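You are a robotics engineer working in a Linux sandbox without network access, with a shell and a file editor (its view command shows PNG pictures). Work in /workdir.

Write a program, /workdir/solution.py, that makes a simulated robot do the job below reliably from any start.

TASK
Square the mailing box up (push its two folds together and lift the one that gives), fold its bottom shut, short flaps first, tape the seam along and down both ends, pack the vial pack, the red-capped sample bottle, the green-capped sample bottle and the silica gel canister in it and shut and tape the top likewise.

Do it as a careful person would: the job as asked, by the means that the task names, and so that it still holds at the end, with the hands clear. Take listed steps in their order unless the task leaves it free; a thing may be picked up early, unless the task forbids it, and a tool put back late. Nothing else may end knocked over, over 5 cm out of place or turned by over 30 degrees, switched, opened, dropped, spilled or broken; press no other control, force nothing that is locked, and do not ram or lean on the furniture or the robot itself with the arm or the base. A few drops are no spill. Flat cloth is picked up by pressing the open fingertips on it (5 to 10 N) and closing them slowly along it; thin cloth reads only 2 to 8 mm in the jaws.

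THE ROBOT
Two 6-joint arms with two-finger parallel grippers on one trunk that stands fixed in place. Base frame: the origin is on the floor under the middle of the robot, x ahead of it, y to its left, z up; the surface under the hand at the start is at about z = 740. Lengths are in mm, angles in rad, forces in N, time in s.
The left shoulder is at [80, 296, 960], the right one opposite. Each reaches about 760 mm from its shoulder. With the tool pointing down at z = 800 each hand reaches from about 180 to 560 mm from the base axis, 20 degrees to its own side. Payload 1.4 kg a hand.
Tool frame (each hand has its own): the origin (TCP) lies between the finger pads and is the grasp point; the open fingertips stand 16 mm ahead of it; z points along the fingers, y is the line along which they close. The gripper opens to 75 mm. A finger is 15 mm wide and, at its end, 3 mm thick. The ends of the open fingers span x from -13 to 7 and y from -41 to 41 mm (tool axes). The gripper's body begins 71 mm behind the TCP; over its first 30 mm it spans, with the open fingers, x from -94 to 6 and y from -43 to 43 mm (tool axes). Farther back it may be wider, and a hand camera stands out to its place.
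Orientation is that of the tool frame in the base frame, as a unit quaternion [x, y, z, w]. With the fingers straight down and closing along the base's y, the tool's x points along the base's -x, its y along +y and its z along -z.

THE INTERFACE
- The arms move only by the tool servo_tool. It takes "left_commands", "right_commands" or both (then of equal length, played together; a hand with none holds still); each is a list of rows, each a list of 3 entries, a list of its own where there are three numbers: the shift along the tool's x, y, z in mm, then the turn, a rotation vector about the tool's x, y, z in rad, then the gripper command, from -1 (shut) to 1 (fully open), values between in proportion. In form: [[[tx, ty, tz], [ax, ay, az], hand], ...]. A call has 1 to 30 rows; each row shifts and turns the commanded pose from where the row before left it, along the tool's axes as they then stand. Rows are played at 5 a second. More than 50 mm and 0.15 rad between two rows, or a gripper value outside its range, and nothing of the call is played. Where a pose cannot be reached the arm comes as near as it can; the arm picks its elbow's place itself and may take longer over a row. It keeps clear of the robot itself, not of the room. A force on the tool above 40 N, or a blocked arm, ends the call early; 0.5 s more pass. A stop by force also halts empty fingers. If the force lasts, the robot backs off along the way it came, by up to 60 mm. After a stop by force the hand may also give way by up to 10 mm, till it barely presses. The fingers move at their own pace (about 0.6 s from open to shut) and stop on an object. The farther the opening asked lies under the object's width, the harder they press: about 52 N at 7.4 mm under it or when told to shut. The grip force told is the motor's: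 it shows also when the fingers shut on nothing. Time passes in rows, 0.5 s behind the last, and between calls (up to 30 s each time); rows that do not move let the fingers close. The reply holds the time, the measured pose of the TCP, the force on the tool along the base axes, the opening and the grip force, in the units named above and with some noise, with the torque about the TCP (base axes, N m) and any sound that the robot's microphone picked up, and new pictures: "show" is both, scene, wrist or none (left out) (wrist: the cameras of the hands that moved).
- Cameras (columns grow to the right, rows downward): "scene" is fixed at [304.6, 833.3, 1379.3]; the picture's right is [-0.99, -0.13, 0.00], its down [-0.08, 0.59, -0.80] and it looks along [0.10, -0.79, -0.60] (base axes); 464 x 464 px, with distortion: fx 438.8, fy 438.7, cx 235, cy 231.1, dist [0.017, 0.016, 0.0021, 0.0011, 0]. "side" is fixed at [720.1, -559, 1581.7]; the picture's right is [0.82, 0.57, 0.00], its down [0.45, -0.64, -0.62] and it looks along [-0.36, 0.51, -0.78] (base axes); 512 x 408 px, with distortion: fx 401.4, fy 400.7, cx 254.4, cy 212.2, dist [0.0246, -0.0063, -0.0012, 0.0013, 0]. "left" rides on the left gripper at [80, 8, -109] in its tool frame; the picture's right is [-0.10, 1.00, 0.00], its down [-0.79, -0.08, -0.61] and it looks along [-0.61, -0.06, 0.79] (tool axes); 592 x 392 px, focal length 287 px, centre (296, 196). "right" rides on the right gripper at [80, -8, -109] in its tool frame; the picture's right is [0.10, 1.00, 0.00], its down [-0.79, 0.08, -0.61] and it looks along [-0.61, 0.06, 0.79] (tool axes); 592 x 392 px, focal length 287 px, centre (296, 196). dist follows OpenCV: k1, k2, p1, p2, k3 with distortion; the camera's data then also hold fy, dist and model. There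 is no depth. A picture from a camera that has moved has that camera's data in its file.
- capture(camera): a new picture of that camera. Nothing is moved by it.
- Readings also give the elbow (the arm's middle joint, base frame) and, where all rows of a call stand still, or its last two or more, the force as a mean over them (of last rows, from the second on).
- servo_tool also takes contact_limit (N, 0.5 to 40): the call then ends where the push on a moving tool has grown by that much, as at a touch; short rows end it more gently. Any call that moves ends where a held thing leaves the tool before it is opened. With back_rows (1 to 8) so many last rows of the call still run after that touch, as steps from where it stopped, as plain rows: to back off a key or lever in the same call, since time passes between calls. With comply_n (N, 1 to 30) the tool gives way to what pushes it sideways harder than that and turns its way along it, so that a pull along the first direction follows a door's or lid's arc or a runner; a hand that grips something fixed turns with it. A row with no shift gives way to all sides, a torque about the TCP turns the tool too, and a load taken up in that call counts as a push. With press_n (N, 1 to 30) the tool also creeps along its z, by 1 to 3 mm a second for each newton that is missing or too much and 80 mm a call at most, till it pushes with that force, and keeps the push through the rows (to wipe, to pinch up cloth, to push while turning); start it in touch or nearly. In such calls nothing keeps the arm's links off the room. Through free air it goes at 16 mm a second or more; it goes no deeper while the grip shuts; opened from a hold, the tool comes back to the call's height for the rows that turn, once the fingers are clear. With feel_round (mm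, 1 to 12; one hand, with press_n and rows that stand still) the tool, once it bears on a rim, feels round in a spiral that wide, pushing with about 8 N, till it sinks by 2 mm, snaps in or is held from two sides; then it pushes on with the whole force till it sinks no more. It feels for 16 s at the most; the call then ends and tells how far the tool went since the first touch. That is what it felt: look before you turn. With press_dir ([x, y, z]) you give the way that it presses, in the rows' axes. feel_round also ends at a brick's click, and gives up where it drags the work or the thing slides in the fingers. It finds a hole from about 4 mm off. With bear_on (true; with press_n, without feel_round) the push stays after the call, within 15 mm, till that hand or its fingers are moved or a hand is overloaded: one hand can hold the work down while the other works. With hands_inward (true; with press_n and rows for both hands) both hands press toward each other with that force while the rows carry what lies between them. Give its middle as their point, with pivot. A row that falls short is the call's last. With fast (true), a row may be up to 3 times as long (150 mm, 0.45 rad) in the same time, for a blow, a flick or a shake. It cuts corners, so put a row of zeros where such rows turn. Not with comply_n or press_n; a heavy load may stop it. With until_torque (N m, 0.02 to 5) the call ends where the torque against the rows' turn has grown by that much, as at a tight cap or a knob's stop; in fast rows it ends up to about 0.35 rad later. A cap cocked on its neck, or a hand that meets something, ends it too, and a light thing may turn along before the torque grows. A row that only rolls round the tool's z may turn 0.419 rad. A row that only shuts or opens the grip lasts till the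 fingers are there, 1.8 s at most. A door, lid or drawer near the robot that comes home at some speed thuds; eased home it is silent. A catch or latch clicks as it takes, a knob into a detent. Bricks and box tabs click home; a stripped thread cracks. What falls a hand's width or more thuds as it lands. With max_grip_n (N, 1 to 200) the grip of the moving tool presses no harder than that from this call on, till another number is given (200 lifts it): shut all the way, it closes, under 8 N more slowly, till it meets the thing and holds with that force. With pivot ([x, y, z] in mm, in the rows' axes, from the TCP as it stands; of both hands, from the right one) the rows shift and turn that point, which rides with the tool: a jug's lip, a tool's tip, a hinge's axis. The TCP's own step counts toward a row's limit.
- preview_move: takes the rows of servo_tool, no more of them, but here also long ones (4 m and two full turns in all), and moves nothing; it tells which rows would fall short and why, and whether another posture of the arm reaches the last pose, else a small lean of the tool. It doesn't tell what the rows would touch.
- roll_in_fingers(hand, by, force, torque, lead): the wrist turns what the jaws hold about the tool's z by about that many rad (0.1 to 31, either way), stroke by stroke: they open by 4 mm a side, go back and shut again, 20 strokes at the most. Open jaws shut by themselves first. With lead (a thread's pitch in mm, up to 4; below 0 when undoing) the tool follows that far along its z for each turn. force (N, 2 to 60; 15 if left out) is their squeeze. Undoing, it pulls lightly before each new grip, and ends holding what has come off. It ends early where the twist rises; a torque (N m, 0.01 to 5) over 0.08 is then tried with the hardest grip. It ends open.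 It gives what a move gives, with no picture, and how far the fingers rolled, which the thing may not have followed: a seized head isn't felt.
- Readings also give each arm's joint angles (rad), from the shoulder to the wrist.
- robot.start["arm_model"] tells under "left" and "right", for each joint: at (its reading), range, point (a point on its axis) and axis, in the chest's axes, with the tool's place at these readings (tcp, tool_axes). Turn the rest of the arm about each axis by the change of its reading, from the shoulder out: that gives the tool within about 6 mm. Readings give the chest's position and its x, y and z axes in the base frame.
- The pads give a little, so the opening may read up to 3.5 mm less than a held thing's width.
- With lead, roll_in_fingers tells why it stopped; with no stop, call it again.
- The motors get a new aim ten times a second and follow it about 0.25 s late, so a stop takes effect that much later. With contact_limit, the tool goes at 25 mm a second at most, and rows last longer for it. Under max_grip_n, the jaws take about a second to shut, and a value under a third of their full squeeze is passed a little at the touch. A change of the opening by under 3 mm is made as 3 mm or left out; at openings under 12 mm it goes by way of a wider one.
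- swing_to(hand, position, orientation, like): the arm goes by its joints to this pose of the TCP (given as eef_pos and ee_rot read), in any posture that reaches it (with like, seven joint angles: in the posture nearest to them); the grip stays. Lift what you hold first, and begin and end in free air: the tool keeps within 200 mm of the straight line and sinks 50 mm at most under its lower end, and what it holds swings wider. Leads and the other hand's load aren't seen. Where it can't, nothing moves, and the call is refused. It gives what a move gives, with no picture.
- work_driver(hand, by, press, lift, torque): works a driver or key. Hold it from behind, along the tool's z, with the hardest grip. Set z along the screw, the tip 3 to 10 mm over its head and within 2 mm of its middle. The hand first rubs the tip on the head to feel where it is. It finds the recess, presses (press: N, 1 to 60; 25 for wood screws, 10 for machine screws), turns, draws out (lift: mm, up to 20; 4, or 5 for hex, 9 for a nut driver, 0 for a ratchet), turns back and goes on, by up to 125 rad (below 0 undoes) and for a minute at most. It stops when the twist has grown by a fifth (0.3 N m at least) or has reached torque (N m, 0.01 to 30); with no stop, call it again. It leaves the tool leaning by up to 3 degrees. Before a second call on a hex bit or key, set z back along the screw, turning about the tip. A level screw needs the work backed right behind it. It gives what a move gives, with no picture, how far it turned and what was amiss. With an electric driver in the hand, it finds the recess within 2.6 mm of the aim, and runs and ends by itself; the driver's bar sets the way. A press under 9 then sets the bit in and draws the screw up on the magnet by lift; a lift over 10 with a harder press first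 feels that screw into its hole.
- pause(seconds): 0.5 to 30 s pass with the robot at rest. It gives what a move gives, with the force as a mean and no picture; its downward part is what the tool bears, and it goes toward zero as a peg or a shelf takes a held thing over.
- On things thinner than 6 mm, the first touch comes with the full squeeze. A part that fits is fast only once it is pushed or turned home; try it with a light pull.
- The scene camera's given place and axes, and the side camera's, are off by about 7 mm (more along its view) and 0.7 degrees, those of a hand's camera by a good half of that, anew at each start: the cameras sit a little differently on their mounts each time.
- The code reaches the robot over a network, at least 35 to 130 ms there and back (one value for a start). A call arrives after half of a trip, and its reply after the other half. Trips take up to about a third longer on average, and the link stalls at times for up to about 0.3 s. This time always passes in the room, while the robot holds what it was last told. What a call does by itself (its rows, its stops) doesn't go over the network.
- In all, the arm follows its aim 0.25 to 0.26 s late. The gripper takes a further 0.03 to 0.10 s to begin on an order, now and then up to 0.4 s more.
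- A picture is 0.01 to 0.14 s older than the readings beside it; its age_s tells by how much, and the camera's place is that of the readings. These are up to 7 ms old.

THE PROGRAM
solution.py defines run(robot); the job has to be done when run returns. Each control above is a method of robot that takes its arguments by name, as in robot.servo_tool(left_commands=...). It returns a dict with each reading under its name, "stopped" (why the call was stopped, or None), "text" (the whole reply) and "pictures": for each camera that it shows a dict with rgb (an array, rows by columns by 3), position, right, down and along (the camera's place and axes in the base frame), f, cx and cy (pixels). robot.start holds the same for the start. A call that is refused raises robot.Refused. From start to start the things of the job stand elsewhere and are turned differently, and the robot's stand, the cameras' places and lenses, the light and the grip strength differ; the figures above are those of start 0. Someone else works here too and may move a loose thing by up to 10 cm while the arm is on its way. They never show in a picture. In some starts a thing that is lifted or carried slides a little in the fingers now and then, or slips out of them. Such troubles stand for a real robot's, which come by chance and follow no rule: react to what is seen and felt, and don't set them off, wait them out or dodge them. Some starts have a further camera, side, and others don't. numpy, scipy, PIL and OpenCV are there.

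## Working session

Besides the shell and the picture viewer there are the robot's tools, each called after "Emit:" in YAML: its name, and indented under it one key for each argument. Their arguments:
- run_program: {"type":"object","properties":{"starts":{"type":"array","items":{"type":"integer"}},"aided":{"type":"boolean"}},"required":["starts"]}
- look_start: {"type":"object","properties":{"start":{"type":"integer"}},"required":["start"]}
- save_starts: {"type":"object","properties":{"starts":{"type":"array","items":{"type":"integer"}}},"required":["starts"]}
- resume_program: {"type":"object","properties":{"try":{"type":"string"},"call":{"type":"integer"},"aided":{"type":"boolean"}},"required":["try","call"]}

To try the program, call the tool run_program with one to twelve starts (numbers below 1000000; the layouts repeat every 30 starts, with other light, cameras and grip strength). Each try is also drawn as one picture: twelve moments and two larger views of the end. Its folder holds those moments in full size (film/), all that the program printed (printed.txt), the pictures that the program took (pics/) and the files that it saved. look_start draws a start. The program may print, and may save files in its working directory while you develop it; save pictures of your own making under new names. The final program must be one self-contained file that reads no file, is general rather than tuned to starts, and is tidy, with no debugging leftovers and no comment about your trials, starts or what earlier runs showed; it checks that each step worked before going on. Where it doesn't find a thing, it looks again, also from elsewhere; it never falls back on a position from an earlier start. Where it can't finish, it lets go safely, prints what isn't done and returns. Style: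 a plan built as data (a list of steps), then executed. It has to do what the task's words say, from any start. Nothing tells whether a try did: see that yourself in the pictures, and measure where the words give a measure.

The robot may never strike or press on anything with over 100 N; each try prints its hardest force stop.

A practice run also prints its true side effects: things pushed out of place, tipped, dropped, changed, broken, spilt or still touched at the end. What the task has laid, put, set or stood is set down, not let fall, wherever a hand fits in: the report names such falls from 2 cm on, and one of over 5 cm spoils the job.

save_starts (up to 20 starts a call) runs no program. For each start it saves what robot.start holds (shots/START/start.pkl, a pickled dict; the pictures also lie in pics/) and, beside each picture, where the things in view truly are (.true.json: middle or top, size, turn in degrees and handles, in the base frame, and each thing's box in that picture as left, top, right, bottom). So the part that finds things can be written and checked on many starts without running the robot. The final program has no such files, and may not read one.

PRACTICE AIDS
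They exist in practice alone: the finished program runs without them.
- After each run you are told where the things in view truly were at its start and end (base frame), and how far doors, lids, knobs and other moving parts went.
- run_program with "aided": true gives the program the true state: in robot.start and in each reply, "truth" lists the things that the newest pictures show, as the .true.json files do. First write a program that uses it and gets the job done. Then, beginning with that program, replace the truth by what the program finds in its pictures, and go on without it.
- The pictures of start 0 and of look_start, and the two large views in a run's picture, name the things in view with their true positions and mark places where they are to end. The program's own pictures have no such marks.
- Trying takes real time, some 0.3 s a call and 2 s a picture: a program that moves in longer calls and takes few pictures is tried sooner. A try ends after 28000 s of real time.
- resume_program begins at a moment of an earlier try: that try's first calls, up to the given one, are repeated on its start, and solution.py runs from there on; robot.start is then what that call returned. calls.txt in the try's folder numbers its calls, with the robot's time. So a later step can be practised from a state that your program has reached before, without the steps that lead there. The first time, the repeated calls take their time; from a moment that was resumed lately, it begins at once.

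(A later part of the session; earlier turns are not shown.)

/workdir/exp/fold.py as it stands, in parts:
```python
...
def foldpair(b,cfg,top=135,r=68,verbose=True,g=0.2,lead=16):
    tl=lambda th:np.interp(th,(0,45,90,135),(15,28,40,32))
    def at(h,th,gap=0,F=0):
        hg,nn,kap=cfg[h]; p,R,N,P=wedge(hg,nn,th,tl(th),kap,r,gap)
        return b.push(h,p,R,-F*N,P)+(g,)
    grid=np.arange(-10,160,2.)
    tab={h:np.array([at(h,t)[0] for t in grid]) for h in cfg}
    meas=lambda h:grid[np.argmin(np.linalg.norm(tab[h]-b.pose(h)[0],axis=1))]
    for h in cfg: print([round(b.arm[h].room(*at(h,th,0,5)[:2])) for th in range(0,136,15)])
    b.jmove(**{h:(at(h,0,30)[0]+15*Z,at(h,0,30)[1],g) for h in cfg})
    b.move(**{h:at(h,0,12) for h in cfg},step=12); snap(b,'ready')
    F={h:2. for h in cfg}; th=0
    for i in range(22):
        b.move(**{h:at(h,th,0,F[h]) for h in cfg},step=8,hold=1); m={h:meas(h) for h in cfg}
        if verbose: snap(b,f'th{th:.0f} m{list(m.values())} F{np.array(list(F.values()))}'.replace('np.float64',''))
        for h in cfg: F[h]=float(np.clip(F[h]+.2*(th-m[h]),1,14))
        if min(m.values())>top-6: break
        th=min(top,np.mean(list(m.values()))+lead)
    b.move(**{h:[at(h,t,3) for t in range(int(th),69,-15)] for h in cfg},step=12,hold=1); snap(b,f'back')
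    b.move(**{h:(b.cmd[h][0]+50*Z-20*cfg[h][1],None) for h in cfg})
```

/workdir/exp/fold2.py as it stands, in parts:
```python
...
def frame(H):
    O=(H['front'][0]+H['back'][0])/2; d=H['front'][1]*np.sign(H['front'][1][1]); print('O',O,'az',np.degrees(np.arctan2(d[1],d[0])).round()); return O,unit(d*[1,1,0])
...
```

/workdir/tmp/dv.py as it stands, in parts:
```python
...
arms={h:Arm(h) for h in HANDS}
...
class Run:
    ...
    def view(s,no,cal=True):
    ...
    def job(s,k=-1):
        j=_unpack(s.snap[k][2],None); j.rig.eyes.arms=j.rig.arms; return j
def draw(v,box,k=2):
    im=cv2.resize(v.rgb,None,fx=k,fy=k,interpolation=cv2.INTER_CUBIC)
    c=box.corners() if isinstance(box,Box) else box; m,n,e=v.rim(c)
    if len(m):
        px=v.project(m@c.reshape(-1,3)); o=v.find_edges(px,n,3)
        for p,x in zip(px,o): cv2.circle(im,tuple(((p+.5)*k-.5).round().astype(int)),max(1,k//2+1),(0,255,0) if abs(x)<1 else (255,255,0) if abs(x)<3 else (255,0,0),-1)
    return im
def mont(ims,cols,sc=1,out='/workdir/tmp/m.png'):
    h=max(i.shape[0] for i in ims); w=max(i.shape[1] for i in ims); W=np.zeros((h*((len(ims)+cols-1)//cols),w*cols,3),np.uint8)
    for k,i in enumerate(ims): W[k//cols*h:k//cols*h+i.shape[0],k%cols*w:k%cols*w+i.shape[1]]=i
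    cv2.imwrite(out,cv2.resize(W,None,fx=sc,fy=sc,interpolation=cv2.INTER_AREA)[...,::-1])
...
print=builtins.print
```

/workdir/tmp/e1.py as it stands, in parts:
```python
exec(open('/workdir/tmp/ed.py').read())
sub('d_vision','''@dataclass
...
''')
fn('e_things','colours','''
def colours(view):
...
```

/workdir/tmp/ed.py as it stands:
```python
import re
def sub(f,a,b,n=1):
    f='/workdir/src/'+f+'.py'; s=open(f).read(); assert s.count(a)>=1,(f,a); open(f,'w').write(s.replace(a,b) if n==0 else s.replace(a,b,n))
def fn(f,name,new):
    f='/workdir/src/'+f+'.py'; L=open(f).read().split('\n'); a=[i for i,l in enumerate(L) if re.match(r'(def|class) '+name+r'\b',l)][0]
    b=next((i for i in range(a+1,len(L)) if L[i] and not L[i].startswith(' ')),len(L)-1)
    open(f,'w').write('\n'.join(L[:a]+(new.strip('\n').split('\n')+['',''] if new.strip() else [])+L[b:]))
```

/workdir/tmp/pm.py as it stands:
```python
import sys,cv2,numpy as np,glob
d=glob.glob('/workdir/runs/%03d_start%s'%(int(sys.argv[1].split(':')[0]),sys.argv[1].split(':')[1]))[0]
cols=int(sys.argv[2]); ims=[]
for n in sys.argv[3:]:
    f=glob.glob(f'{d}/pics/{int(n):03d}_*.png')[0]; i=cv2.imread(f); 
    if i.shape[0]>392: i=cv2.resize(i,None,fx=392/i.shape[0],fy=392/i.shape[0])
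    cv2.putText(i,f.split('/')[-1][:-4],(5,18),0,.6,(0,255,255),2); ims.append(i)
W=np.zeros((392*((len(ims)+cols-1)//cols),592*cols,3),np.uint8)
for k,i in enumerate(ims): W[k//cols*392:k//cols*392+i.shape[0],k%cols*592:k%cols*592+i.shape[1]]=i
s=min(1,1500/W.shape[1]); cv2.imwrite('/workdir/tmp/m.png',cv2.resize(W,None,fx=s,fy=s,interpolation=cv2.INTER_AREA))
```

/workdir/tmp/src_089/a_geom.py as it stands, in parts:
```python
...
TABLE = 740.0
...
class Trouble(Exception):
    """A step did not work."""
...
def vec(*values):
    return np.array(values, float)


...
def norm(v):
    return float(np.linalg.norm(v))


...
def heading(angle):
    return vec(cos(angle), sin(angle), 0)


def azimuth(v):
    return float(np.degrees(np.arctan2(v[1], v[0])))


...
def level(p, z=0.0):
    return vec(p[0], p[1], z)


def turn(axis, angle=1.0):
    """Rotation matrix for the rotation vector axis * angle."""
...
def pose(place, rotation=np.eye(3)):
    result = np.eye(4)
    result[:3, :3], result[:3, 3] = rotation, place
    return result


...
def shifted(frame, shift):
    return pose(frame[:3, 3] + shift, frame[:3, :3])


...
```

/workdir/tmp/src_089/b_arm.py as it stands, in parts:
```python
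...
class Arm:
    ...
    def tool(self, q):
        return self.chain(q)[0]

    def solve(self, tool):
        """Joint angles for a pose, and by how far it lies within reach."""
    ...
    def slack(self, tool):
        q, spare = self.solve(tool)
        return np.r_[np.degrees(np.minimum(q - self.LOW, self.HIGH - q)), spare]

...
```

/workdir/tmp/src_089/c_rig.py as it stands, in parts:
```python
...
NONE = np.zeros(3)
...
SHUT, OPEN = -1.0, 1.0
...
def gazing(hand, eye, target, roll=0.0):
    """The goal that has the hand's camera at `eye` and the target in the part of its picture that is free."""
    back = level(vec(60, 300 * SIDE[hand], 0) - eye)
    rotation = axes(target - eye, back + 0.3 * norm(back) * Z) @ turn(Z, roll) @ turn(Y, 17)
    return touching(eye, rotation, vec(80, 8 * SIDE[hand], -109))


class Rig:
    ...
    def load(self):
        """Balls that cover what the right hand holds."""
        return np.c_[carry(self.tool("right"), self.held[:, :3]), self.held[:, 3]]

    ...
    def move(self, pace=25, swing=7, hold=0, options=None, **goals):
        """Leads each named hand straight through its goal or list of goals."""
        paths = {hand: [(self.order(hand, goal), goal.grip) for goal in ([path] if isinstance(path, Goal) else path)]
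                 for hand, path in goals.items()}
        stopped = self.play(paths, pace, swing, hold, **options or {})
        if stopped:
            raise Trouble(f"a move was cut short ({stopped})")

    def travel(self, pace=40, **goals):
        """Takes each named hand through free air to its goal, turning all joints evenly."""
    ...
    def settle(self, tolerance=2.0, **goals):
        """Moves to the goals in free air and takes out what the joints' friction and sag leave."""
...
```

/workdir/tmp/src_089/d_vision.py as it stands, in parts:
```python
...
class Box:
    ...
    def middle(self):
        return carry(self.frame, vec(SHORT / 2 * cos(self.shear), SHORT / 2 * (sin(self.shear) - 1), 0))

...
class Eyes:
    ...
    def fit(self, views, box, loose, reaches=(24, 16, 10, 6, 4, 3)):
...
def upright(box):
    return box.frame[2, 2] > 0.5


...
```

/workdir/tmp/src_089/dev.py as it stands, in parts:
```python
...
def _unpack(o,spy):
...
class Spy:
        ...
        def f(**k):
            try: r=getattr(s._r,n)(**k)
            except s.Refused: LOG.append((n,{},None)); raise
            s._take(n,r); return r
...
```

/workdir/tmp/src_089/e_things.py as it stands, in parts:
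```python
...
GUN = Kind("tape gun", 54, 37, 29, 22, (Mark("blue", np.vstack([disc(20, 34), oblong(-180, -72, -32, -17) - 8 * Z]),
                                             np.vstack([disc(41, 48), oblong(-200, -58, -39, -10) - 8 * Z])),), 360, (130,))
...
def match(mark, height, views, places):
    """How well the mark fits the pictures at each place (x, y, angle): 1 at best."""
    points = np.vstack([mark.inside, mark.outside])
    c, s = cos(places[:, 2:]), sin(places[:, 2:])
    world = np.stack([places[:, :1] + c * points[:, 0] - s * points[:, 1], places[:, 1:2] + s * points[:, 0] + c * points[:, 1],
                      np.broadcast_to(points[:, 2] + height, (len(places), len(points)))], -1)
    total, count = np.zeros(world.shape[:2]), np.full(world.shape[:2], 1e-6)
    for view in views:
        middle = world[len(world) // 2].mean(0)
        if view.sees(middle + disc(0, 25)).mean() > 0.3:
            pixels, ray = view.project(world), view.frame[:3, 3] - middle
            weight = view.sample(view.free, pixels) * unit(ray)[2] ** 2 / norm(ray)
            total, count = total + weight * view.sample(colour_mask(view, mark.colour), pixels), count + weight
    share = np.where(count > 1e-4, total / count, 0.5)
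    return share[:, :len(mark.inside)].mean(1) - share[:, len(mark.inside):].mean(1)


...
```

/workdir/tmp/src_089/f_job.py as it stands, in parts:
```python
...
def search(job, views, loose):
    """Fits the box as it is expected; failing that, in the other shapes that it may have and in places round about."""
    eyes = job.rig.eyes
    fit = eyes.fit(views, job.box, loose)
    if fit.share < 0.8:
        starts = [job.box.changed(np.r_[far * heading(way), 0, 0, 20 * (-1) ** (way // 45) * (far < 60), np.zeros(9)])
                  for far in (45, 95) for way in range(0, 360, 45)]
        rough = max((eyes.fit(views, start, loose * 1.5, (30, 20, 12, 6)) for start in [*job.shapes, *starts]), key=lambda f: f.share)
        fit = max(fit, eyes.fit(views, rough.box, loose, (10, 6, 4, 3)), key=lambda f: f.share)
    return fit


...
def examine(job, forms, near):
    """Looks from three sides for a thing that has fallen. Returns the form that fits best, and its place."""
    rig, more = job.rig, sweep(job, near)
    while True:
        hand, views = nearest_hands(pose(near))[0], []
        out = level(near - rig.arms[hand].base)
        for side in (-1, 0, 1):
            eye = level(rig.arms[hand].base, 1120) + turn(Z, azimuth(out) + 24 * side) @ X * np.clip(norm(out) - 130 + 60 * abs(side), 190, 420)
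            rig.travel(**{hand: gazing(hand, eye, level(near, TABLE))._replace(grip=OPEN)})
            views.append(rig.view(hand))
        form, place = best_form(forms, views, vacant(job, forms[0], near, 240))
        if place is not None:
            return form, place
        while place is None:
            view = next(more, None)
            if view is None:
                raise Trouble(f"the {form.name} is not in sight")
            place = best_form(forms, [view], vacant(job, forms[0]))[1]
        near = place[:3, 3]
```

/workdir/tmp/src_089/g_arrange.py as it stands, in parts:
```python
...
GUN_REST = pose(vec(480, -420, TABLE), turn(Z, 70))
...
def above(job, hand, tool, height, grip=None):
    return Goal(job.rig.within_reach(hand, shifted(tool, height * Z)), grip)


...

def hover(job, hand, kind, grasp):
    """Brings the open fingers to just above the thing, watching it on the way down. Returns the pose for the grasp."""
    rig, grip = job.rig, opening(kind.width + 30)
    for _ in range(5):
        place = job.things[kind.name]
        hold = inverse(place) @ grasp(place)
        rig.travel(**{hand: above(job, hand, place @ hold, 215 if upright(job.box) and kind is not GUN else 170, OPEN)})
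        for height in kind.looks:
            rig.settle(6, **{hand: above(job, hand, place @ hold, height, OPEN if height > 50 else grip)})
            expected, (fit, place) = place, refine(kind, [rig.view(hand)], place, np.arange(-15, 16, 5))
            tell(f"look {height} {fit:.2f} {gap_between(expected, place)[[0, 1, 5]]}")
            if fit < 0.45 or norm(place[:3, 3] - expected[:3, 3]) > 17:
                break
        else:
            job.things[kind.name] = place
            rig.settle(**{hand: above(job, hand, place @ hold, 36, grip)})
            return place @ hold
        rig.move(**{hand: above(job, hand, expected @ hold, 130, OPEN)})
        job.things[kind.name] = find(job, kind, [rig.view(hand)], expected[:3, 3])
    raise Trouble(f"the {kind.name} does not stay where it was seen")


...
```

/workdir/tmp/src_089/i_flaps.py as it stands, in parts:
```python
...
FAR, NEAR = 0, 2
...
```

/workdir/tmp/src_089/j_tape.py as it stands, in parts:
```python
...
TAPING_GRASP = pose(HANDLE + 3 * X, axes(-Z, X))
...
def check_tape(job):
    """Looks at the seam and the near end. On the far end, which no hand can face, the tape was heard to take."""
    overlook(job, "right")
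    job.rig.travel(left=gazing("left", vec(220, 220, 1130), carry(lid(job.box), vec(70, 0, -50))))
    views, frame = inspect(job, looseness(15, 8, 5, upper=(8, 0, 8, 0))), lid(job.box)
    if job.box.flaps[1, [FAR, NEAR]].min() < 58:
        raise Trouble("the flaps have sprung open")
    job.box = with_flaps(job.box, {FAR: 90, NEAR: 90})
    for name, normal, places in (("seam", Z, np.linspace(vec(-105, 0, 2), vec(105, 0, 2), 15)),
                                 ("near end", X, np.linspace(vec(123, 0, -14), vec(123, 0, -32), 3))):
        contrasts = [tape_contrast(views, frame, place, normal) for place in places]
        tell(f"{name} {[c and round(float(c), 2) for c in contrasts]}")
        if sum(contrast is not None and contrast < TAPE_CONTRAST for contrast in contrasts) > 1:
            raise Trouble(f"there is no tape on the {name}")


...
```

```bash
cd /workdir && python3 tmp/pm.py 90:155 3 177 178 179 181 183 198 217 218 224; sed -n 160,200p runs/090_start155/calls.txt | awk '{printf "%s %s %s; ",$1,$2,$4}'
```

```text
160 324.6 servo_tool; 161 326.9 servo_tool; 162 328.1 servo_tool; 163 330.6 servo_tool; 164 333.7 servo_tool; 165 333.9 capture; 166 338.4 servo_tool; 167 339.6 servo_tool; 168 341.2 servo_tool; 169 342.9 servo_tool; 170 344.4 servo_tool; 171 345.8 servo_tool; 172 347.2 servo_tool; 173 348.6 servo_tool; 174 350.2 servo_tool; 175 351.9 servo_tool; 176 353.6 servo_tool; 177 355.4 servo_tool; 178 358.9 servo_tool; 179 369.4 pause; 180 373.9 servo_tool; 181 378.3 servo_tool; 182 378.5 capture; 183 378.8 capture; 184 382.0 servo_tool; 185 382.9 servo_tool; 186 384.5 servo_tool; 187 385.9 servo_tool; 188 389.7 servo_tool; 189 389.9 capture; 190 396.7 servo_tool; 191 407.2 pause; 192 409.7 servo_tool; 193 411.0 servo_tool; 194 413.8 servo_tool; 195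 418.7 servo_tool; 196 418.9 capture; 197 422.8 servo_tool; 198 423.8 servo_tool; 199 425.3 servo_tool; 200 426.3 servo_tool; 
```

View /workdir/tmp/m.png

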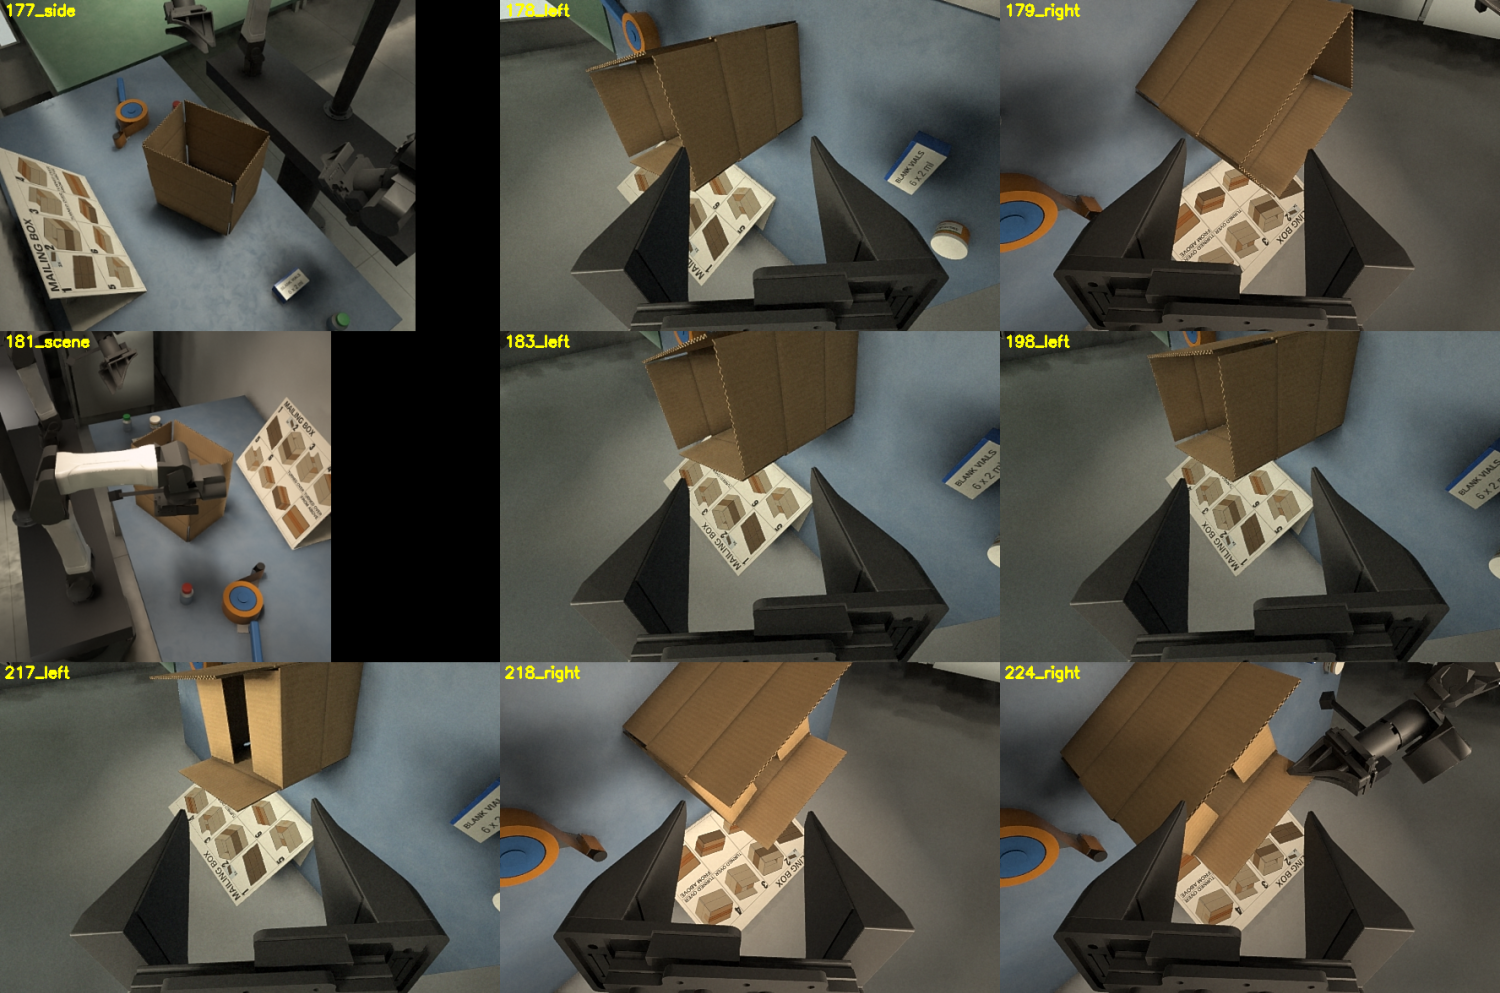

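```bash
cd /workdir && python3 - <<'E'
exec(open('/workdir/tmp/ed.py').read())
sub('e_things',"        middle = world[len(world) // 2].mean(0)\n","")
sub('e_things',"    total, count = np.zeros(world.shape[:2]), np.full(world.shape[:2], 1e-6)\n","    total, count, middle = np.zeros(world.shape[:2]), np.full(world.shape[:2], 1e-6), world.mean((0, 1))\n")
sub('f_job',"""        out = level(near - rig.arms[hand].base)
        for side in (-1, 0, 1):
            eye = level(rig.arms[hand].base, 1120) + turn(Z, azimuth(out) + 24 * side) @ X * np.clip(norm(out) - 130 + 60 * abs(side), 190, 420)
""","""        out = level(near - rig.arms[hand].base)
        for side in (-28, 0, 28):
            eye = level(rig.arms[hand].base, 1120) + heading(azimuth(out) + side) * np.interp(norm(out), (260, 620), (175, 320))
""")
sub('g_arrange',"""def hover(job, hand, kind, grasp):""",'''def vantage(tool, place):
    """The grasp, moved over the thing's middle if that would else lie behind the camera's field."""
    toward = level(place[:3, 3] - tool[:3, 3])
    return shifted(tool, toward * (toward @ tool[:3, 0] > 0))


def hover(job, hand, kind, grasp):''')
sub('g_arrange',"""        rig.travel(**{hand: above(job, hand, place @ hold, 215 if upright(job.box) and kind is not GUN else 170, OPEN)})
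        for height in kind.looks:
            rig.settle(6, **{hand: above(job, hand, place @ hold, height, OPEN if height > 50 else grip)})
""","""        sight = vantage(hold, pose(NONE)) if kind is GUN else hold
        rig.travel(**{hand: above(job, hand, place @ sight, 215 if upright(job.box) and kind is not GUN else 170, OPEN)})
        for height in kind.looks:
            rig.settle(6, **{hand: above(job, hand, place @ sight, height, OPEN if height > 50 else grip)})
""")
fn('g_arrange','vantage','''
def vantage(hold):
    """A hold on a thing, moved over the thing's origin if that would else lie behind the camera's field."""
    toward = -level(hold[:3, 3])
    return shifted(hold, toward * (toward @ hold[:3, 0] > 0))
''')
sub('g_arrange',"        sight = vantage(hold, pose(NONE)) if kind is GUN else hold\n","        sight = vantage(hold) if kind is GUN else hold\n")
sub('g_arrange',"""            job.things[kind.name] = place
            rig.settle(**{hand: above(job, hand, place @ hold, 36, grip)})
""","""            job.things[kind.name] = place
            if kind is GUN:
                rig.move(**{hand: above(job, hand, place @ hold, 100)})
            rig.settle(**{hand: above(job, hand, place @ hold, 36, grip)})
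""")
sub('g_arrange',"above(job, hand, expected @ hold, 130, OPEN)","above(job, hand, expected @ sight, 130, OPEN)")
sub('f_job',"""        fit = max(fit, eyes.fit(views, rough.box, loose, (10, 6, 4, 3)), key=lambda f: f.share)
""","""        other = eyes.fit(views, rough.box, loose, (10, 6, 4, 3))
        if other.share > fit.share + 0.03:
            return other
""")
sub('j_tape',"    if job.box.flaps[1, [FAR, NEAR]].min() < 58:\n        raise Trouble(\"the flaps have sprung open\")","    if job.box.flaps[1, [FAR, NEAR]].max() < 58:\n        raise Trouble(\"the flaps have sprung open\")")
E
cat > tmp/t14.py <<'E'
exec(open('/workdir/tmp/dv.py').read())
A=arms['right']
for D in (200,260,320,380,440,500,560,620):
    near=level(A.base,TABLE)+D*heading(-20)
    print(D,[A.slack(gazing('right',level(A.base,1120)+heading(-20+side)*np.interp(D,(260,620),(175,320)),near).tool).min().round() for side in (-28,0,28)],end='')
R=Run('85:120'); J=R.job(-2)
for h in (170,130):
    g=above(J,'right',GUN_REST@vantage(TAPING_GRASP),h); print(g.tool[:3,3],g.tool[:3,2],J.rig.slack('right',g))
E
python3 tmp/t14.py | sed 's/np.float64//g'; ./bd
```

```text
200 [(-4.0), (-2.0), (-4.0)]260 [(-0.0), (3.0), (-0.0)]320 [(0.0), (5.0), (1.0)]380 [(1.0), (6.0), (1.0)]440 [(1.0), (8.0), (1.0)]500 [(1.0), (9.0), (2.0)]560 [(-0.0), (10.0), (1.0)]620 [(-2.0), (9.0), (-0.0)][ 480. -420.  939.] [ 0.  0. -1.] 12.337999447858737
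[ 480. -420.  899.] [ 0.  0. -1.] 21.11549801054473
```

```bash
cd /workdir && python3 - <<'E'
exec(open('/workdir/tmp/ed.py').read())
sub('g_arrange',"""            if kind is GUN:
                rig.move(**{hand: above(job, hand, place @ hold, 100)})
""","")
E
./bd
```

```text
(no output)
```

Emit:
run_program:
  starts: [155,157]
  aided: true

```text
start 155: the program ran to its end; ended at 1180 s after 570 calls; force stops 0; side effects: none; picture: runs/091_start155/film.png
truly, at the start (base frame, mm): mailing box middle [410.0, 5.0, 742.0], turned -90.0 degrees; vial pack middle [299.0, 258.0, 759.0], turned 142.0 degrees; mailing box inside top [365.0, 5.0, 828.0], turned -90.0 degrees; red-capped sample bottle middle [260.0, -325.0, 775.0], turned 106.0 degrees; green-capped sample bottle middle [569.0, 166.0, 775.0], turned 134.0 degrees; silica gel canister middle [525.0, 257.0, 761.0], turned -102.0 degrees; mailing box back bottom flap middle [316.0, -165.0, 752.0], turned to 0.0 degrees (shut 90.0, open 0.0); mailing box front bottom flap middle [316.0, 5.0, 742.0], turned to 0.0 degrees (shut 90.0, open 0.0); mailing box left bottom flap middle [320.0, 40.0, 749.0], turned to 0.0 degrees (shut 90.0, open 0.0); mailing box right bottom flap middle [320.0, -200.0, 745.0], turned to -0.0 degrees (shut 90.0, open 0.0); mailing box back wall middle [410.0, -165.0, 752.0], turned to 178.0 degrees (shut 90.0, open 0.0); mailing box left wall middle [410.0, 40.0, 749.0], turned to 2.0 degrees (shut 90.0, open 0.0); mailing box right wall middle [410.0, -200.0, 745.0], turned to 2.0 degrees (shut 90.0, open 0.0); mailing box back top flap middle [504.0, -165.0, 752.0], turned to 0.0 degrees (shut 90.0, open 0.0); mailing box front top flap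 middle [504.0, 5.0, 742.0], turned to 0.0 degrees (shut 90.0, open 0.0); mailing box left top flap middle [500.0, 40.0, 749.0], turned to 0.0 degrees (shut 90.0, open 0.0)
truly, at the end (base frame, mm): mailing box middle [491.0, -90.0, 792.0], turned -60.0 degrees; mailing box back top flap middle [381.0, -161.0, 843.0], turned to 89.9 degrees (shut 90.0, open 0.0); mailing box right top flap middle [456.0, -205.0, 838.0], turned to 91.3 degrees (shut 90.0, open 0.0); mailing box back wall middle [344.0, -183.0, 792.0], turned to 92.2 degrees (shut 90.0, open 0.0); mailing box front top flap middle [454.0, -112.0, 843.0], turned to 90.4 degrees (shut 90.0, open 0.0); mailing box left top flap middle [379.0, -67.0, 835.0], turned to 95.6 degrees (shut 90.0, open 0.0); mailing box right wall middle [479.0, -242.0, 792.0], turned to 87.8 degrees (shut 90.0, open 0.0); mailing box left wall middle [356.0, -31.0, 792.0], turned to 87.8 degrees (shut 90.0, open 0.0); blue tape gun middle [424.0, -455.0, 769.0], turned 2.0 degrees
truly, parts that move: mailing box back bottom flap turns from 90 (shut) to 0 (open) degrees: 0 at the start, -16.1 to 90.4 on the way, 90 at the end; mailing box front bottom flap turns from 90 (shut) to 0 (open) degrees: 0 at the start, -1.4 to 90.4 on the way, 90 at the end; mailing box left bottom flap turns from 90 (shut) to 0 (open) degrees: 0 at the start, 0 to 154.2 on the way, 89.7 at the end; mailing box right bottom flap turns from 90 (shut) to 0 (open) degrees: -0 at the start, -0 to 154.1 on the way, 89.7 at the end; mailing box back wall turns from 90 (shut) to 0 (open) degrees: 178 at the start, 45 to 178 on the way, 92.2 at the end; mailing box left wall turns from 90 (shut) to 0 (open) degrees: 2 at the start, 2 to 135 on the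 way, 87.8 at the end; mailing box right wall turns from 90 (shut) to 0 (open) degrees: 2 at the start, 2 to 135 on the way, 87.8 at the end; mailing box back top flap turns from 90 (shut) to 0 (open) degrees: 0 at the start, -0.2 to 90.3 on the way, 89.9 at the end
The box is packed, shut and taped.
real 1999 s 99 pics

start 157: the program ran to its end; ended at 1346 s after 646 calls; force stops 0; side effects: none; picture: runs/091_start157/film.png
truly, at the start (base frame, mm): mailing box middle [460.0, 5.0, 742.0], turned -90.0 degrees; vial pack middle [518.0, 297.0, 759.0], turned -129.0 degrees; mailing box inside top [415.0, 5.0, 828.0], turned -90.0 degrees; red-capped sample bottle middle [343.0, -321.0, 775.0], turned -113.0 degrees; green-capped sample bottle middle [592.0, 208.0, 775.0], turned 61.0 degrees; silica gel canister middle [486.0, 182.0, 761.0], turned -143.0 degrees; mailing box back bottom flap middle [366.0, -165.0, 752.0], turned to 0.0 degrees (shut 90.0, open 0.0); mailing box front bottom flap middle [366.0, 5.0, 742.0], turned to 0.0 degrees (shut 90.0, open 0.0); mailing box left bottom flap middle [370.0, 40.0, 749.0], turned to 0.0 degrees (shut 90.0, open 0.0); mailing box right bottom flap middle [370.0, -200.0, 745.0], turned to -0.0 degrees (shut 90.0, open 0.0); mailing box back wall middle [460.0, -165.0, 752.0], turned to 178.0 degrees (shut 90.0, open 0.0); mailing box left wall middle [460.0, 40.0, 749.0], turned to 2.0 degrees (shut 90.0, open 0.0); mailing box right wall middle [460.0, -200.0, 745.0], turned to 2.0 degrees (shut 90.0, open 0.0); mailing box back top flap middle [554.0, -165.0, 752.0], turned to 0.0 degrees (shut 90.0, open 0.0); mailing box front top flap middle [554.0, 5.0, 742.0], turned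 to 0.0 degrees (shut 90.0, open 0.0); mailing box left top flap middle [550.0, 40.0, 749.0], turned to 0.0 degrees (shut 90.0, open 0.0)
truly, at the end (base frame, mm): mailing box middle [495.0, -91.0, 792.0], turned -60.0 degrees; mailing box inside top [420.0, -134.0, 748.0], turned -60.0 degrees; red-capped sample bottle middle [419.0, -116.0, 780.0], turned 15.0 degrees; silica gel canister middle [419.0, -160.0, 766.0], turned 171.0 degrees; mailing box back top flap middle [385.0, -162.0, 843.0], turned to 90.1 degrees (shut 90.0, open 0.0); mailing box right top flap middle [459.0, -206.0, 838.0], turned to 91.1 degrees (shut 90.0, open 0.0); mailing box back wall middle [348.0, -183.0, 792.0], turned to 92.1 degrees (shut 90.0, open 0.0); mailing box front top flap middle [457.0, -113.0, 843.0], turned to 90.4 degrees (shut 90.0, open 0.0); mailing box left top flap middle [383.0, -68.0, 836.0], turned to 94.6 degrees (shut 90.0, open 0.0); mailing box right wall middle [482.0, -242.0, 792.0], turned to 87.9 degrees (shut 90.0, open 0.0); mailing box back bottom flap middle [385.0, -162.0, 742.0], turned to 90.0 degrees (shut 90.0, open 0.0); mailing box left wall middle [360.0, -32.0, 792.0], turned to 87.9 degrees (shut 90.0, open 0.0); mailing box left bottom flap middle [383.0, -68.0, 745.0], turned to 89.7 degrees (shut 90.0, open 0.0); mailing box front bottom flap middle [457.0, -113.0, 742.0], turned to 90.0 degrees (shut 90.0, open 0.0); blue tape gun middle [475.0, -457.0, 769.0], turned 3.0 degrees
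truly, parts that move: mailing box back bottom flap turns from 90 (shut) to 0 (open) degrees: 0 at the start, -15.2 to 90.3 on the way, 90 at the end; mailing box front bottom flap turns from 90 (shut) to 0 (open) degrees: 0 at the start, -3.4 to 90.3 on the way, 90 at the end; mailing box left bottom flap turns from 90 (shut) to 0 (open) degrees: 0 at the start, 0 to 158.6 on the way, 89.7 at the end; mailing box right bottom flap turns from 90 (shut) to 0 (open) degrees: -0 at the start, -0 to 147.5 on the way, 89.7 at the end; mailing box back wall turns from 90 (shut) to 0 (open) degrees: 178 at the start, 45 to 178 on the way, 92.1 at the end; mailing box left wall turns from 90 (shut) to 0 (open) degrees: 2 at the start, 2 to 135 on the way, 87.9 at the end; mailing box right wall turns from 90 (shut) to 0 (open) degrees: 2 at the start, 2 to 135 on the way, 87.9 at the end; mailing box back top flap turns from 90 (shut) to 0 (open) degrees: 0 at the start, 0 to 90.3 on the way, 90.1 at the end
square the box up: the fold did not give
  !stop 157 stopped in row 2 (right hand): the arm was blocked (hand on something outside); the commanded pose is now the measured one
square the box up: a move was cut short (stopped in row 2 (right hand): the arm was blocked (hand on something outside); the commanded pose is now the measured one)
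  !stop 521 stopped in row 5 (right hand): the held thing left the tool; the commanded pose is now the measured one
top: tape the seam: a move was cut short (stopped in row 5 (right hand): the held thing left the tool; the commanded pose is now the measured one)
The box is packed, shut and taped.
real 2232 s 101 pics
```

```bash
cd /workdir; grep -n "look 130" runs/091_start15*/dev.txt | cut -c1-110; grep -v '^ ' runs/091_start157/dev.txt | sed -n 8,24p | cut -c1-190; cat > tmp/t16.py <<'E'
exec(open('/workdir/tmp/dv.py').read())
R=Run(sys.argv[1]); a,b=int(sys.argv[2]),int(sys.argv[3])
for nos,b0,l,b1,sh,c in R.fits:
    if a<=nos[-1]<=b and l[0] in (25,15,20,30): B=_unpack(b1,None); print(nos,[R.V[n][1] for n in nos],B.middle.round(),round(azimuth(B.frame[:3,0])),round(B.shear),round(sh,2),c.astype(int).tolist())
E
grep -n "stand it bottom" runs/091_start155/dev.txt; python3 tmp/t16.py 91:155 140 165
```

```text
runs/091_start155/dev.txt:15:[101 t173] look 130 0.85 [-0.1 -1.7  0. ] box [412.   2. 828.] az-90 sh2 fl[0. 0.
runs/091_start155/dev.txt:30:[201 t439] look 130 0.87 [-3.4 -0.1 -0.1] box [ 431. -110.  876.] az130 sh88 fl[4
runs/091_start155/dev.txt:102:[481 t994] look 130 0.92 [-2.7 -2.4  0.4] box [ 417. -136.  792.] az120 sh92 fl[
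runs/091_start155/dev.txt:141:[555 t1151] look 130 0.85 [-0.6 -0.2  0.8] box [ 417. -138.  792.] az120 sh93 fl
runs/091_start157/dev.txt:15:[108 t191] look 130 0.84 [ 1.3 -0.1  0.7] box [428.   6. 828.] az-89 sh2 fl[0. 0.
runs/091_start157/dev.txt:36:[248 t517] look 130 0.82 [0.5 1.5 0.6] box [ 431. -110.  876.] az129 sh88 fl[46. 
runs/091_start157/dev.txt:106:[513 t1070] look 130 0.85 [-5.6 -1.5  0.8] box [ 417. -137.  792.] az120 sh93 fl
runs/091_start157/dev.txt:110:[540 t1128] look 130 0.88 [-4.   1.1  1. ] box [ 416. -138.  792.] az120 sh93 fl
runs/091_start157/dev.txt:112:[559 t1165] look 130 0.85 [-2.  -1.8 -0.8] box [ 416. -138.  792.] az120 sh93 fl
runs/091_start157/dev.txt:152:[631 t1318] look 130 0.79 [-3.7 -0.3  0.8] box [ 416. -135.  792.] az120 sh92 fl
[63 t113] look 75 0.88 [ 2. -1.  0.] box [458.   3. 828.] az-90 sh2 fl[0. 0. 0. 0.] err[2. 2. 0.] 0.0 
[65 t114] look 36 0.82 [-2.  0.  0.] box [458.   3. 828.] az-90 sh2 fl[0. 0. 0. 0.] err[2. 2. 0.] 0.0 
[76 t135] make room: green-cappe box [458.   3. 828.] az-90 sh2 fl[0. 0. 0. 0.] err[2. 2. 0.] 0.0 
[79 t141] look 75 1.00 [ 2. -2.  0.] box [458.   3. 828.] az-90 sh2 fl[0. 0. 0. 0.] err[2. 2. 0.] 0.0 
[81 t143] look 36 1.00 [-1.5 -1.   0. ] box [458.   3. 828.] az-90 sh2 fl[0. 0. 0. 0.] err[2. 2. 0.] 0.0 
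[95 t167] make room: silica gel  box [458.   3. 828.] az-90 sh2 fl[0. 0. 0. 0.] err[2. 2. 0.] 0.0 
[105 t186] slide the flat box int box [428.   6. 828.] az-89 sh2 fl[0. 0. 0. 0.] err[4. 2. 0.] 0.1 
[108 t191] look 130 0.84 [ 1.3 -0.1  0.7] box [428.   6. 828.] az-89 sh2 fl[0. 0. 0. 0.] err[4. 2. 0.] 0.1 
[121 t214] gun miss [-0.5  2.7  0.   0.   0.   0.2] box [428.   6. 828.] az-89 sh2 fl[0. 0. 0. 0.] err[4. 2. 0.] 0.1 
[121 t214] lay the tape gun ready box [428.   6. 828.] az-89 sh2 fl[0. 0. 0. 0.] err[4. 2. 0.] 0.1 
[125 t226] stop [ -2.  221.5  -0.9] [   1.6 -145.6    8.6] box [428.   6. 828.] az-89 sh2 fl[0. 0. 0. 0.] err[ 4. 19.  0.] 0.1 
[130 t236] span -5 box [428.   6. 828.] az-89 sh2 fl[0. 0. 0. 0.] err[ 3. 24. 30.] -0.3 
square the box up: the fold did not give
[153 t286] stop [ -0.  220.1  -0.1] [  -0.2 -147.     8.8] box [426.   8. 828.] az-90 sh2 fl[0. 0. 0. 0.] err[ 4. 18.  0.] -0.3 
square the box up: a move was cut short (stopped in row 2 (right hand): the arm was blocked (hand on something outside); the commanded pose is now the measured one)
[172 t321] stop [  2.8 223.8  -0.4] [  -0.7 -144.3    8.8] box [424.   7. 828.] az-90 sh2 fl[0. 0. 0. 0.] err[ 4. 21.  0.] -0.6 
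[177 t331] span -30 box [424.   7. 828.] az-90 sh2 fl[0. 0. 0. 0.] err[ 4. 21.  0.] -0.6 lw=42
22:[149 t294] stand it bottom up box [444. -20. 876.] az113 sh90 fl[-1.  0. -0.  1.] err[-4.  4. -0.] -0.1 lw=90
[144] ['side'] [441. -21. 876.] 113 90 0.98 [[158, 161]]
[144, 145] ['side', 'left'] [441. -22. 876.] 113 90 0.48 [[157, 161], [3, 171]]
[144, 145] ['side', 'left'] [451.  -5. 876.] 113 92 0.52 [[146, 171], [38, 186]]
[144, 145, 146] ['side', 'left', 'right'] [444. -19. 876.] 113 90 0.58 [[157, 160], [2, 176], [114, 134]]
[144, 145, 146] ['side', 'left', 'right'] [444. -19. 876.] 113 90 0.58 [[157, 160], [2, 173], [114, 134]]
[144, 145, 146, 147] ['side', 'left', 'right', 'scene'] [444. -19. 876.] 113 90 0.65 [[158, 161], [2, 173], [114, 134], [95, 96]]
[144, 145, 146, 147] ['side', 'left', 'right', 'scene'] [444. -19. 876.] 113 90 0.65 [[158, 161], [2, 176], [114, 134], [95, 96]]
[144, 145, 146, 147, 149] ['side', 'left', 'right', 'scene', 'left'] [444. -20. 876.] 113 90 0.68 [[157, 161], [2, 176], [112, 132], [95, 96], [123, 152]]
[144, 145, 146, 147, 149] ['side', 'left', 'right', 'scene', 'left'] [444. -20. 876.] 113 90 0.68 [[157, 161], [3, 174], [112, 133], [95, 96], [123, 152]]
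```

```bash
cd /workdir && cat > tmp/t17.py <<'E'
exec(open('/workdir/tmp/dv.py').read())
R=Run(sys.argv[1]); h=sys.argv[4]
for n in range(int(sys.argv[2]),int(sys.argv[3])+1):
    k,r,aim=R.log[n-R.base]
    if h+'_eef_pos' in r: print(n,k,r['time_s'],vec(*r[h+'_eef_pos']),np.degrees(r[h+'_joint angles']).round(),'aim',aim and aim[h][:3,3].round(),aim and np.degrees(arms[h].solve(aim[h])[0]).round(),vec(*r[h+'_contact_force']).round(),[l[:100] for l in r['text'].split('\n') if 'short' in l or 'stopped' in l])
    else: print(n,k)
E
python3 tmp/t17.py 91:155 140 149 left; python3 tmp/t17.py 91:157 124 131 right;python3 tmp/t17.py 91:157 153 158 right; python3 tmp/t17.py 91:157 172 177 right; cat runs/091_start155/pics/*_left.json | grep -o '"age_s": [0-9.]*' | tr '\n' ' ' | sed 's/"age_s"://g' | cut -c1-200
```

```text
140 servo_tool 262.9 [495.1  44.5 968.2] [ 26.  58.   0.  20.  87.  68. -40.] aim [497.  41. 980.] [-26.  54.  26.  82. -23.  40.] [ 5. -1. -1.] []
141 servo_tool 264.2 [508.3  37.3 992.4] [ 26.  58.   0.  16.  85.  68. -40.] aim [497.  41. 980.] [-26.  54.  26.  82. -23.  40.] [1. 0. 3.] []
142 servo_tool 266.1 [ 489.9   72.6 1057.6] [ 24.  44.   0.  26.  85.  68. -42.] aim [ 486.   75. 1060.] [-24.  43.  27.  86. -22.  42.] [-6.  2. -4.] []
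143 servo_tool 269.1 [ 300.2  229.  1089. ] [-10.  -5.   0.  93.  84.  50.   8.] aim [ 298.  229. 1094.] [ 11.  -5.  92.  85. -41.  -7.] [ 1. -0.  1.] []
144 capture
145 capture
146 capture
147 capture
148 servo_tool 293.6 [ 303.6  220.5 1102. ] [-12.  -4.   0.  94.  85.  41.   9.] aim [ 302.  223. 1103.] [ 13.  -4.  94.  85. -50.  -8.] [-1. -1. -1.] []
149 capture
124 servo_tool 224.0 [ 434.  -272.   765.4] [-1. 48.  0. 88. 46. 77. -1.] aim [ 434. -272.  762.] [-2. 49. 88. 46. 13. -1.] [-1. -1.  2.] []
125 servo_tool 226.4 [ 432.3 -228.6  766.8] [ 4. 48.  0. 89. 45. 75.  5.] aim [ 432. -209.  769.] [ 5. 48. 89. 44. 19.  6.] [ 1. -5.  2.] []
126 servo_tool 227.6 [ 432.2 -226.4  766.9] [ 4. 48.  0. 89. 45. 75.  6.] aim [ 431. -181.  775.] [ 7. 48. 89. 44. 24.  8.] [  0. -10.   1.] []
127 servo_tool 229.0 [ 431.6 -223.3  767.8] [ 4. 48.  0. 89. 45. 74.  6.] aim [ 426. -140.  791.] [ 9. 48. 88. 43. 33. 11.] [  1. -20.  -0.] []
128 servo_tool 230.4 [ 430.6 -221.2  768.1] [ 4. 48.  0. 89. 45. 74.  6.] aim [ 420. -107.  808.] [11. 48. 88. 42. 42. 13.] [ -4. -26.  -1.] []
129 servo_tool 232.9 [ 429.6 -219.8  796.6] [ 5. 45.  0. 88. 50. 74.  7.] aim [ 420. -106.  841.] [12. 44. 87. 47. 42. 13.] [ -0. -26.   1.] []
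130 servo_tool 235.5 [ 430.9 -209.1  865.4] [ 9. 39.  0. 79. 64. 83. 11.] aim [ 433. -147.  874.] [13. 40. 78. 61. 20. 14.] [ -4. -12.   2.] []
131 servo_tool 241.8 [ 430.4 -247.7  852.3] [ 2. 39.  0. 83. 61. 76.  3.] aim [ 434. -250.  856.] [ 1. 39. 82. 61. 13.  2.] [-4.  1. -2.] []
153 servo_tool 286.4 [ 428.  -227.3  767. ] [ 4. 47.  0. 91. 44. 75.  6.] aim [ 429. -206.  769.] [ 5. 47. 90. 43. 19.  7.] [-0. -6.  2.] []
154 servo_tool 287.6 [ 427.6 -225.4  767.4] [ 4. 47.  0. 91. 44. 75.  6.] aim [ 428. -180.  776.] [ 7. 47. 90. 43. 24.  9.] [  0. -11.   2.] []
155 servo_tool 289.0 [ 427.3 -222.3  767.6] [ 4. 47.  0. 91. 44. 75.  7.] aim [ 424. -140.  791.] [ 9. 47. 90. 42. 33. 12.] [ -4. -20.   2.] []
156 servo_tool 290.6 [ 426.  -219.4  768.8] [ 5. 47.  0. 91. 44. 74.  7.] aim [415. -94. 816.] [12. 47. 90. 40. 45. 15.] [  0. -29.   0.] []
157 servo_tool 291.5 [ 424.1 -227.8  765.3] [ 5. 47.  0. 91. 45. 78.  6.] aim [415. -93. 848.] [12. 43. 88. 46. 45. 15.] [1. 0. 1.] ['stopped in row 2 (right hand): the arm was blocked (hand on something outside); the commanded pose i']
158 pause 293.1 [ 424.8 -228.1  766.5] [ 5. 47.  0. 91. 45. 77.  6.] aim [ 424. -228.  765.] [ 5. 47. 91. 45. 12.  6.] [ 0. -1. -1.] []
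172 servo_tool 321.3 [ 424.7 -226.3  767. ] [ 4. 46.  0. 92. 43. 74.  7.] aim [ 424. -208.  769.] [ 5. 46. 92. 42. 19.  8.] [ 2. -5.  1.] []
173 servo_tool 322.5 [ 424.  -223.4  767.5] [ 4. 46.  0. 92. 43. 74.  7.] aim [ 424. -179.  776.] [ 7. 46. 92. 41. 24. 10.] [ -1. -11.   2.] []
174 servo_tool 323.9 [ 424.  -220.4  768.3] [ 5. 46.  0. 92. 43. 74.  8.] aim [ 422. -138.  792.] [10. 46. 92. 40. 33. 13.] [  2. -19.  -1.] []
175 servo_tool 325.6 [ 422.7 -217.2  769. ] [ 5. 46.  0. 92. 43. 74.  8.] aim [414. -93. 817.] [12. 46. 91. 39. 45. 16.] [  2. -31.   0.] []
176 servo_tool 328.0 [ 422.7 -213.5  804.8] [ 5. 42.  0. 90. 49. 74.  9.] aim [414. -92. 849.] [13. 42. 90. 44. 45. 16.] [ -1. -29.   2.] []
177 servo_tool 330.8 [ 424.9 -182.8  872.1] [11. 37.  0. 81. 62. 78. 14.] aim [ 427. -144.  875.] [13. 38. 81. 59. 20. 16.] [ 4. -6.  5.] []
 0.106  0.099  0.085  0.106  0.086  0.099  0.1  0.09  0.088  0.105  0.096  0.092  0.084  0.077  0.105  0.085  0.081  0.092  0.079  0.084  0.093  0.092  0.089  0.081  0.093  0.089  0.09  0.098  0.09  0
```

```bash
cd /workdir && cat > tmp/t18.py <<'E'
exec(open('/workdir/tmp/dv.py').read())
R=Run('91:155'); ims=[]
B=_unpack([f for f in R.fits if f[0][-1]==149][-1][3],None)
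for n in sorted(R.V):
    if R.V[n][1]=='left' and n<200:
        v=R.view(n); b=R.bal['left']; print(n,b.cells,np.log(b.gains).round(2)*100,end='; ')
        if n in (145,149): ims+=[draw(v,B,1),np.dstack([v.tan*255]*3).astype(np.uint8)]
mont(ims,2,1)
E
python3 tmp/t18.py
```

```text
4 5221 [2. 0. 6.]; 8 5221 [2. 0. 6.]; 12 5221 [2. 0. 6.]; 16 5221 [2. 0. 6.]; 20 5221 [2. 0. 6.]; 24 5221 [2. 0. 6.]; 28 5221 [2. 0. 6.]; 32 5221 [2. 0. 6.]; 34 5221 [2. 0. 6.]; 65 5221 [2. 0. 6.]; 67 5221 [2. 0. 6.]; 80 5221 [2. 0. 6.]; 82 5221 [2. 0. 6.]; 145 5221 [2. 0. 6.]; 149 5221 [2. 0. 6.]; 166 5221 [2. 0. 6.]; 182 5221 [2. 0. 6.]; 190 5221 [2. 0. 6.]; 198 5221 [2. 0. 6.]; 
```

View /workdir/tmp/m.png

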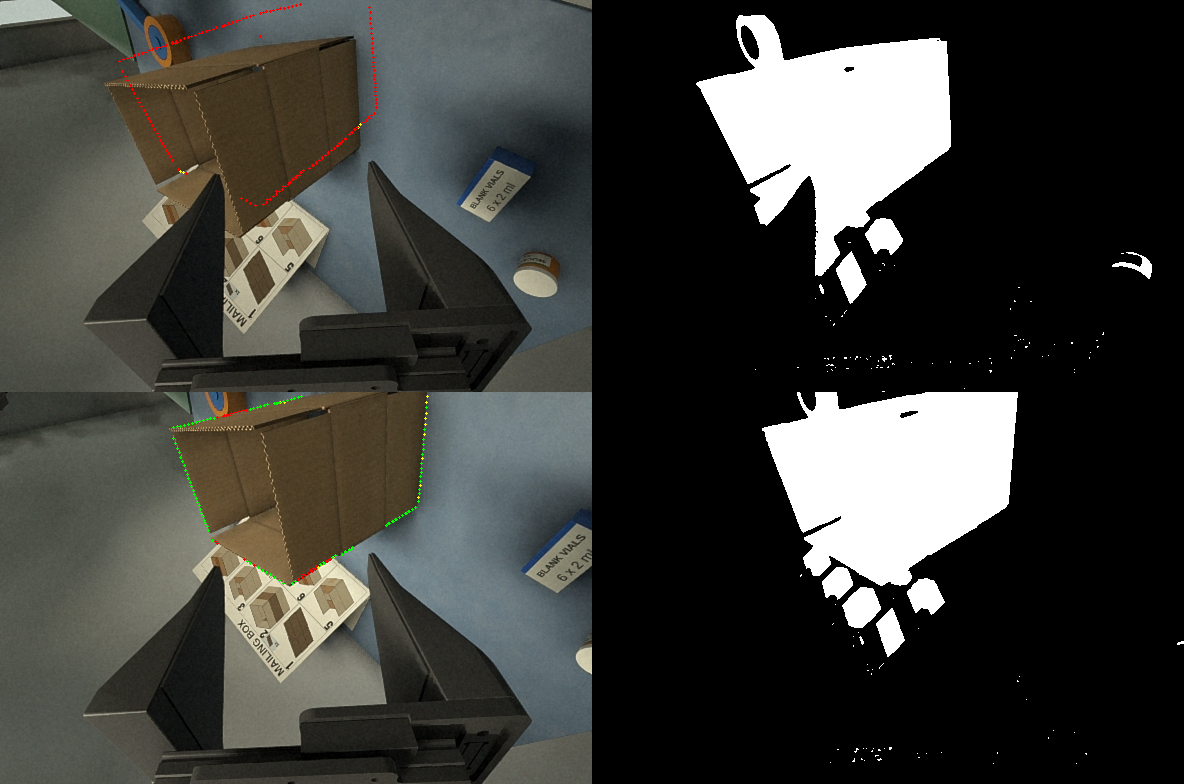

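```bash
cd /workdir && cat > tmp/t19.py <<'E'
exec(open('/workdir/tmp/dv.py').read())
tot=0
for d in sorted(glob.glob('/workdir/runs/08[045]_*')+glob.glob('/workdir/runs/091_*')):
    L=pickle.load(open(d+'/log.pkl','rb')); V={v[0]:v for v in L['views']}; last={}
    for nos,b0,l,b1,sh,c in L['fits']:
        if len(nos)<9 and (nos[0] not in last or len(nos)>len(last[nos[0]][0]) or sh>last[nos[0]][1]): last[nos[0]]=(nos,sh,c)
    tot+=len(last)
    for nos,sh,c in last.values():
        bad=[(n,V[n][1],int(a),int(b)) for n,(a,b) in zip(nos,c) if b>30 and a/b<.45]
        if bad: print(d[-12:],[s[1] for s in L['snap'] if s[0]<nos[0]][-1][:26],len(nos),round(sh,2),bad,[np.degrees(arms[V[n[0]][1]].solve(V[n[0]][2])[0]).round() for n in bad if V[n[0]][2] is not None])
print(tot)
E
python3 tmp/t19.py | cut -c1-220
```

```text
085_start129 find the box and the thing 4 0.71 [(5, 'right', 0, 141)] [array([-8., -6., 92., 84., 36.,  6.])]
085_start129 find the box and the thing 4 0.71 [(40, 'right', 0, 140)] [array([-9., -6., 92., 85., 37.,  5.])]
085_start129 find the box and the thing 4 0.7 [(73, 'side', 11, 31), (75, 'right', 0, 138)] [array([-8., -6., 92., 85., 36.,  6.])]
085_start129 find the box and the thing 4 0.7 [(110, 'right', 0, 144)] [array([-10.,  -5.,  91.,  86.,  37.,   4.])]
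091_start155 stand it bottom up 5 0.68 [(145, 'left', 3, 174)] [array([ 10.,  -5.,  93.,  84., -40.,  -8.])]
917
```

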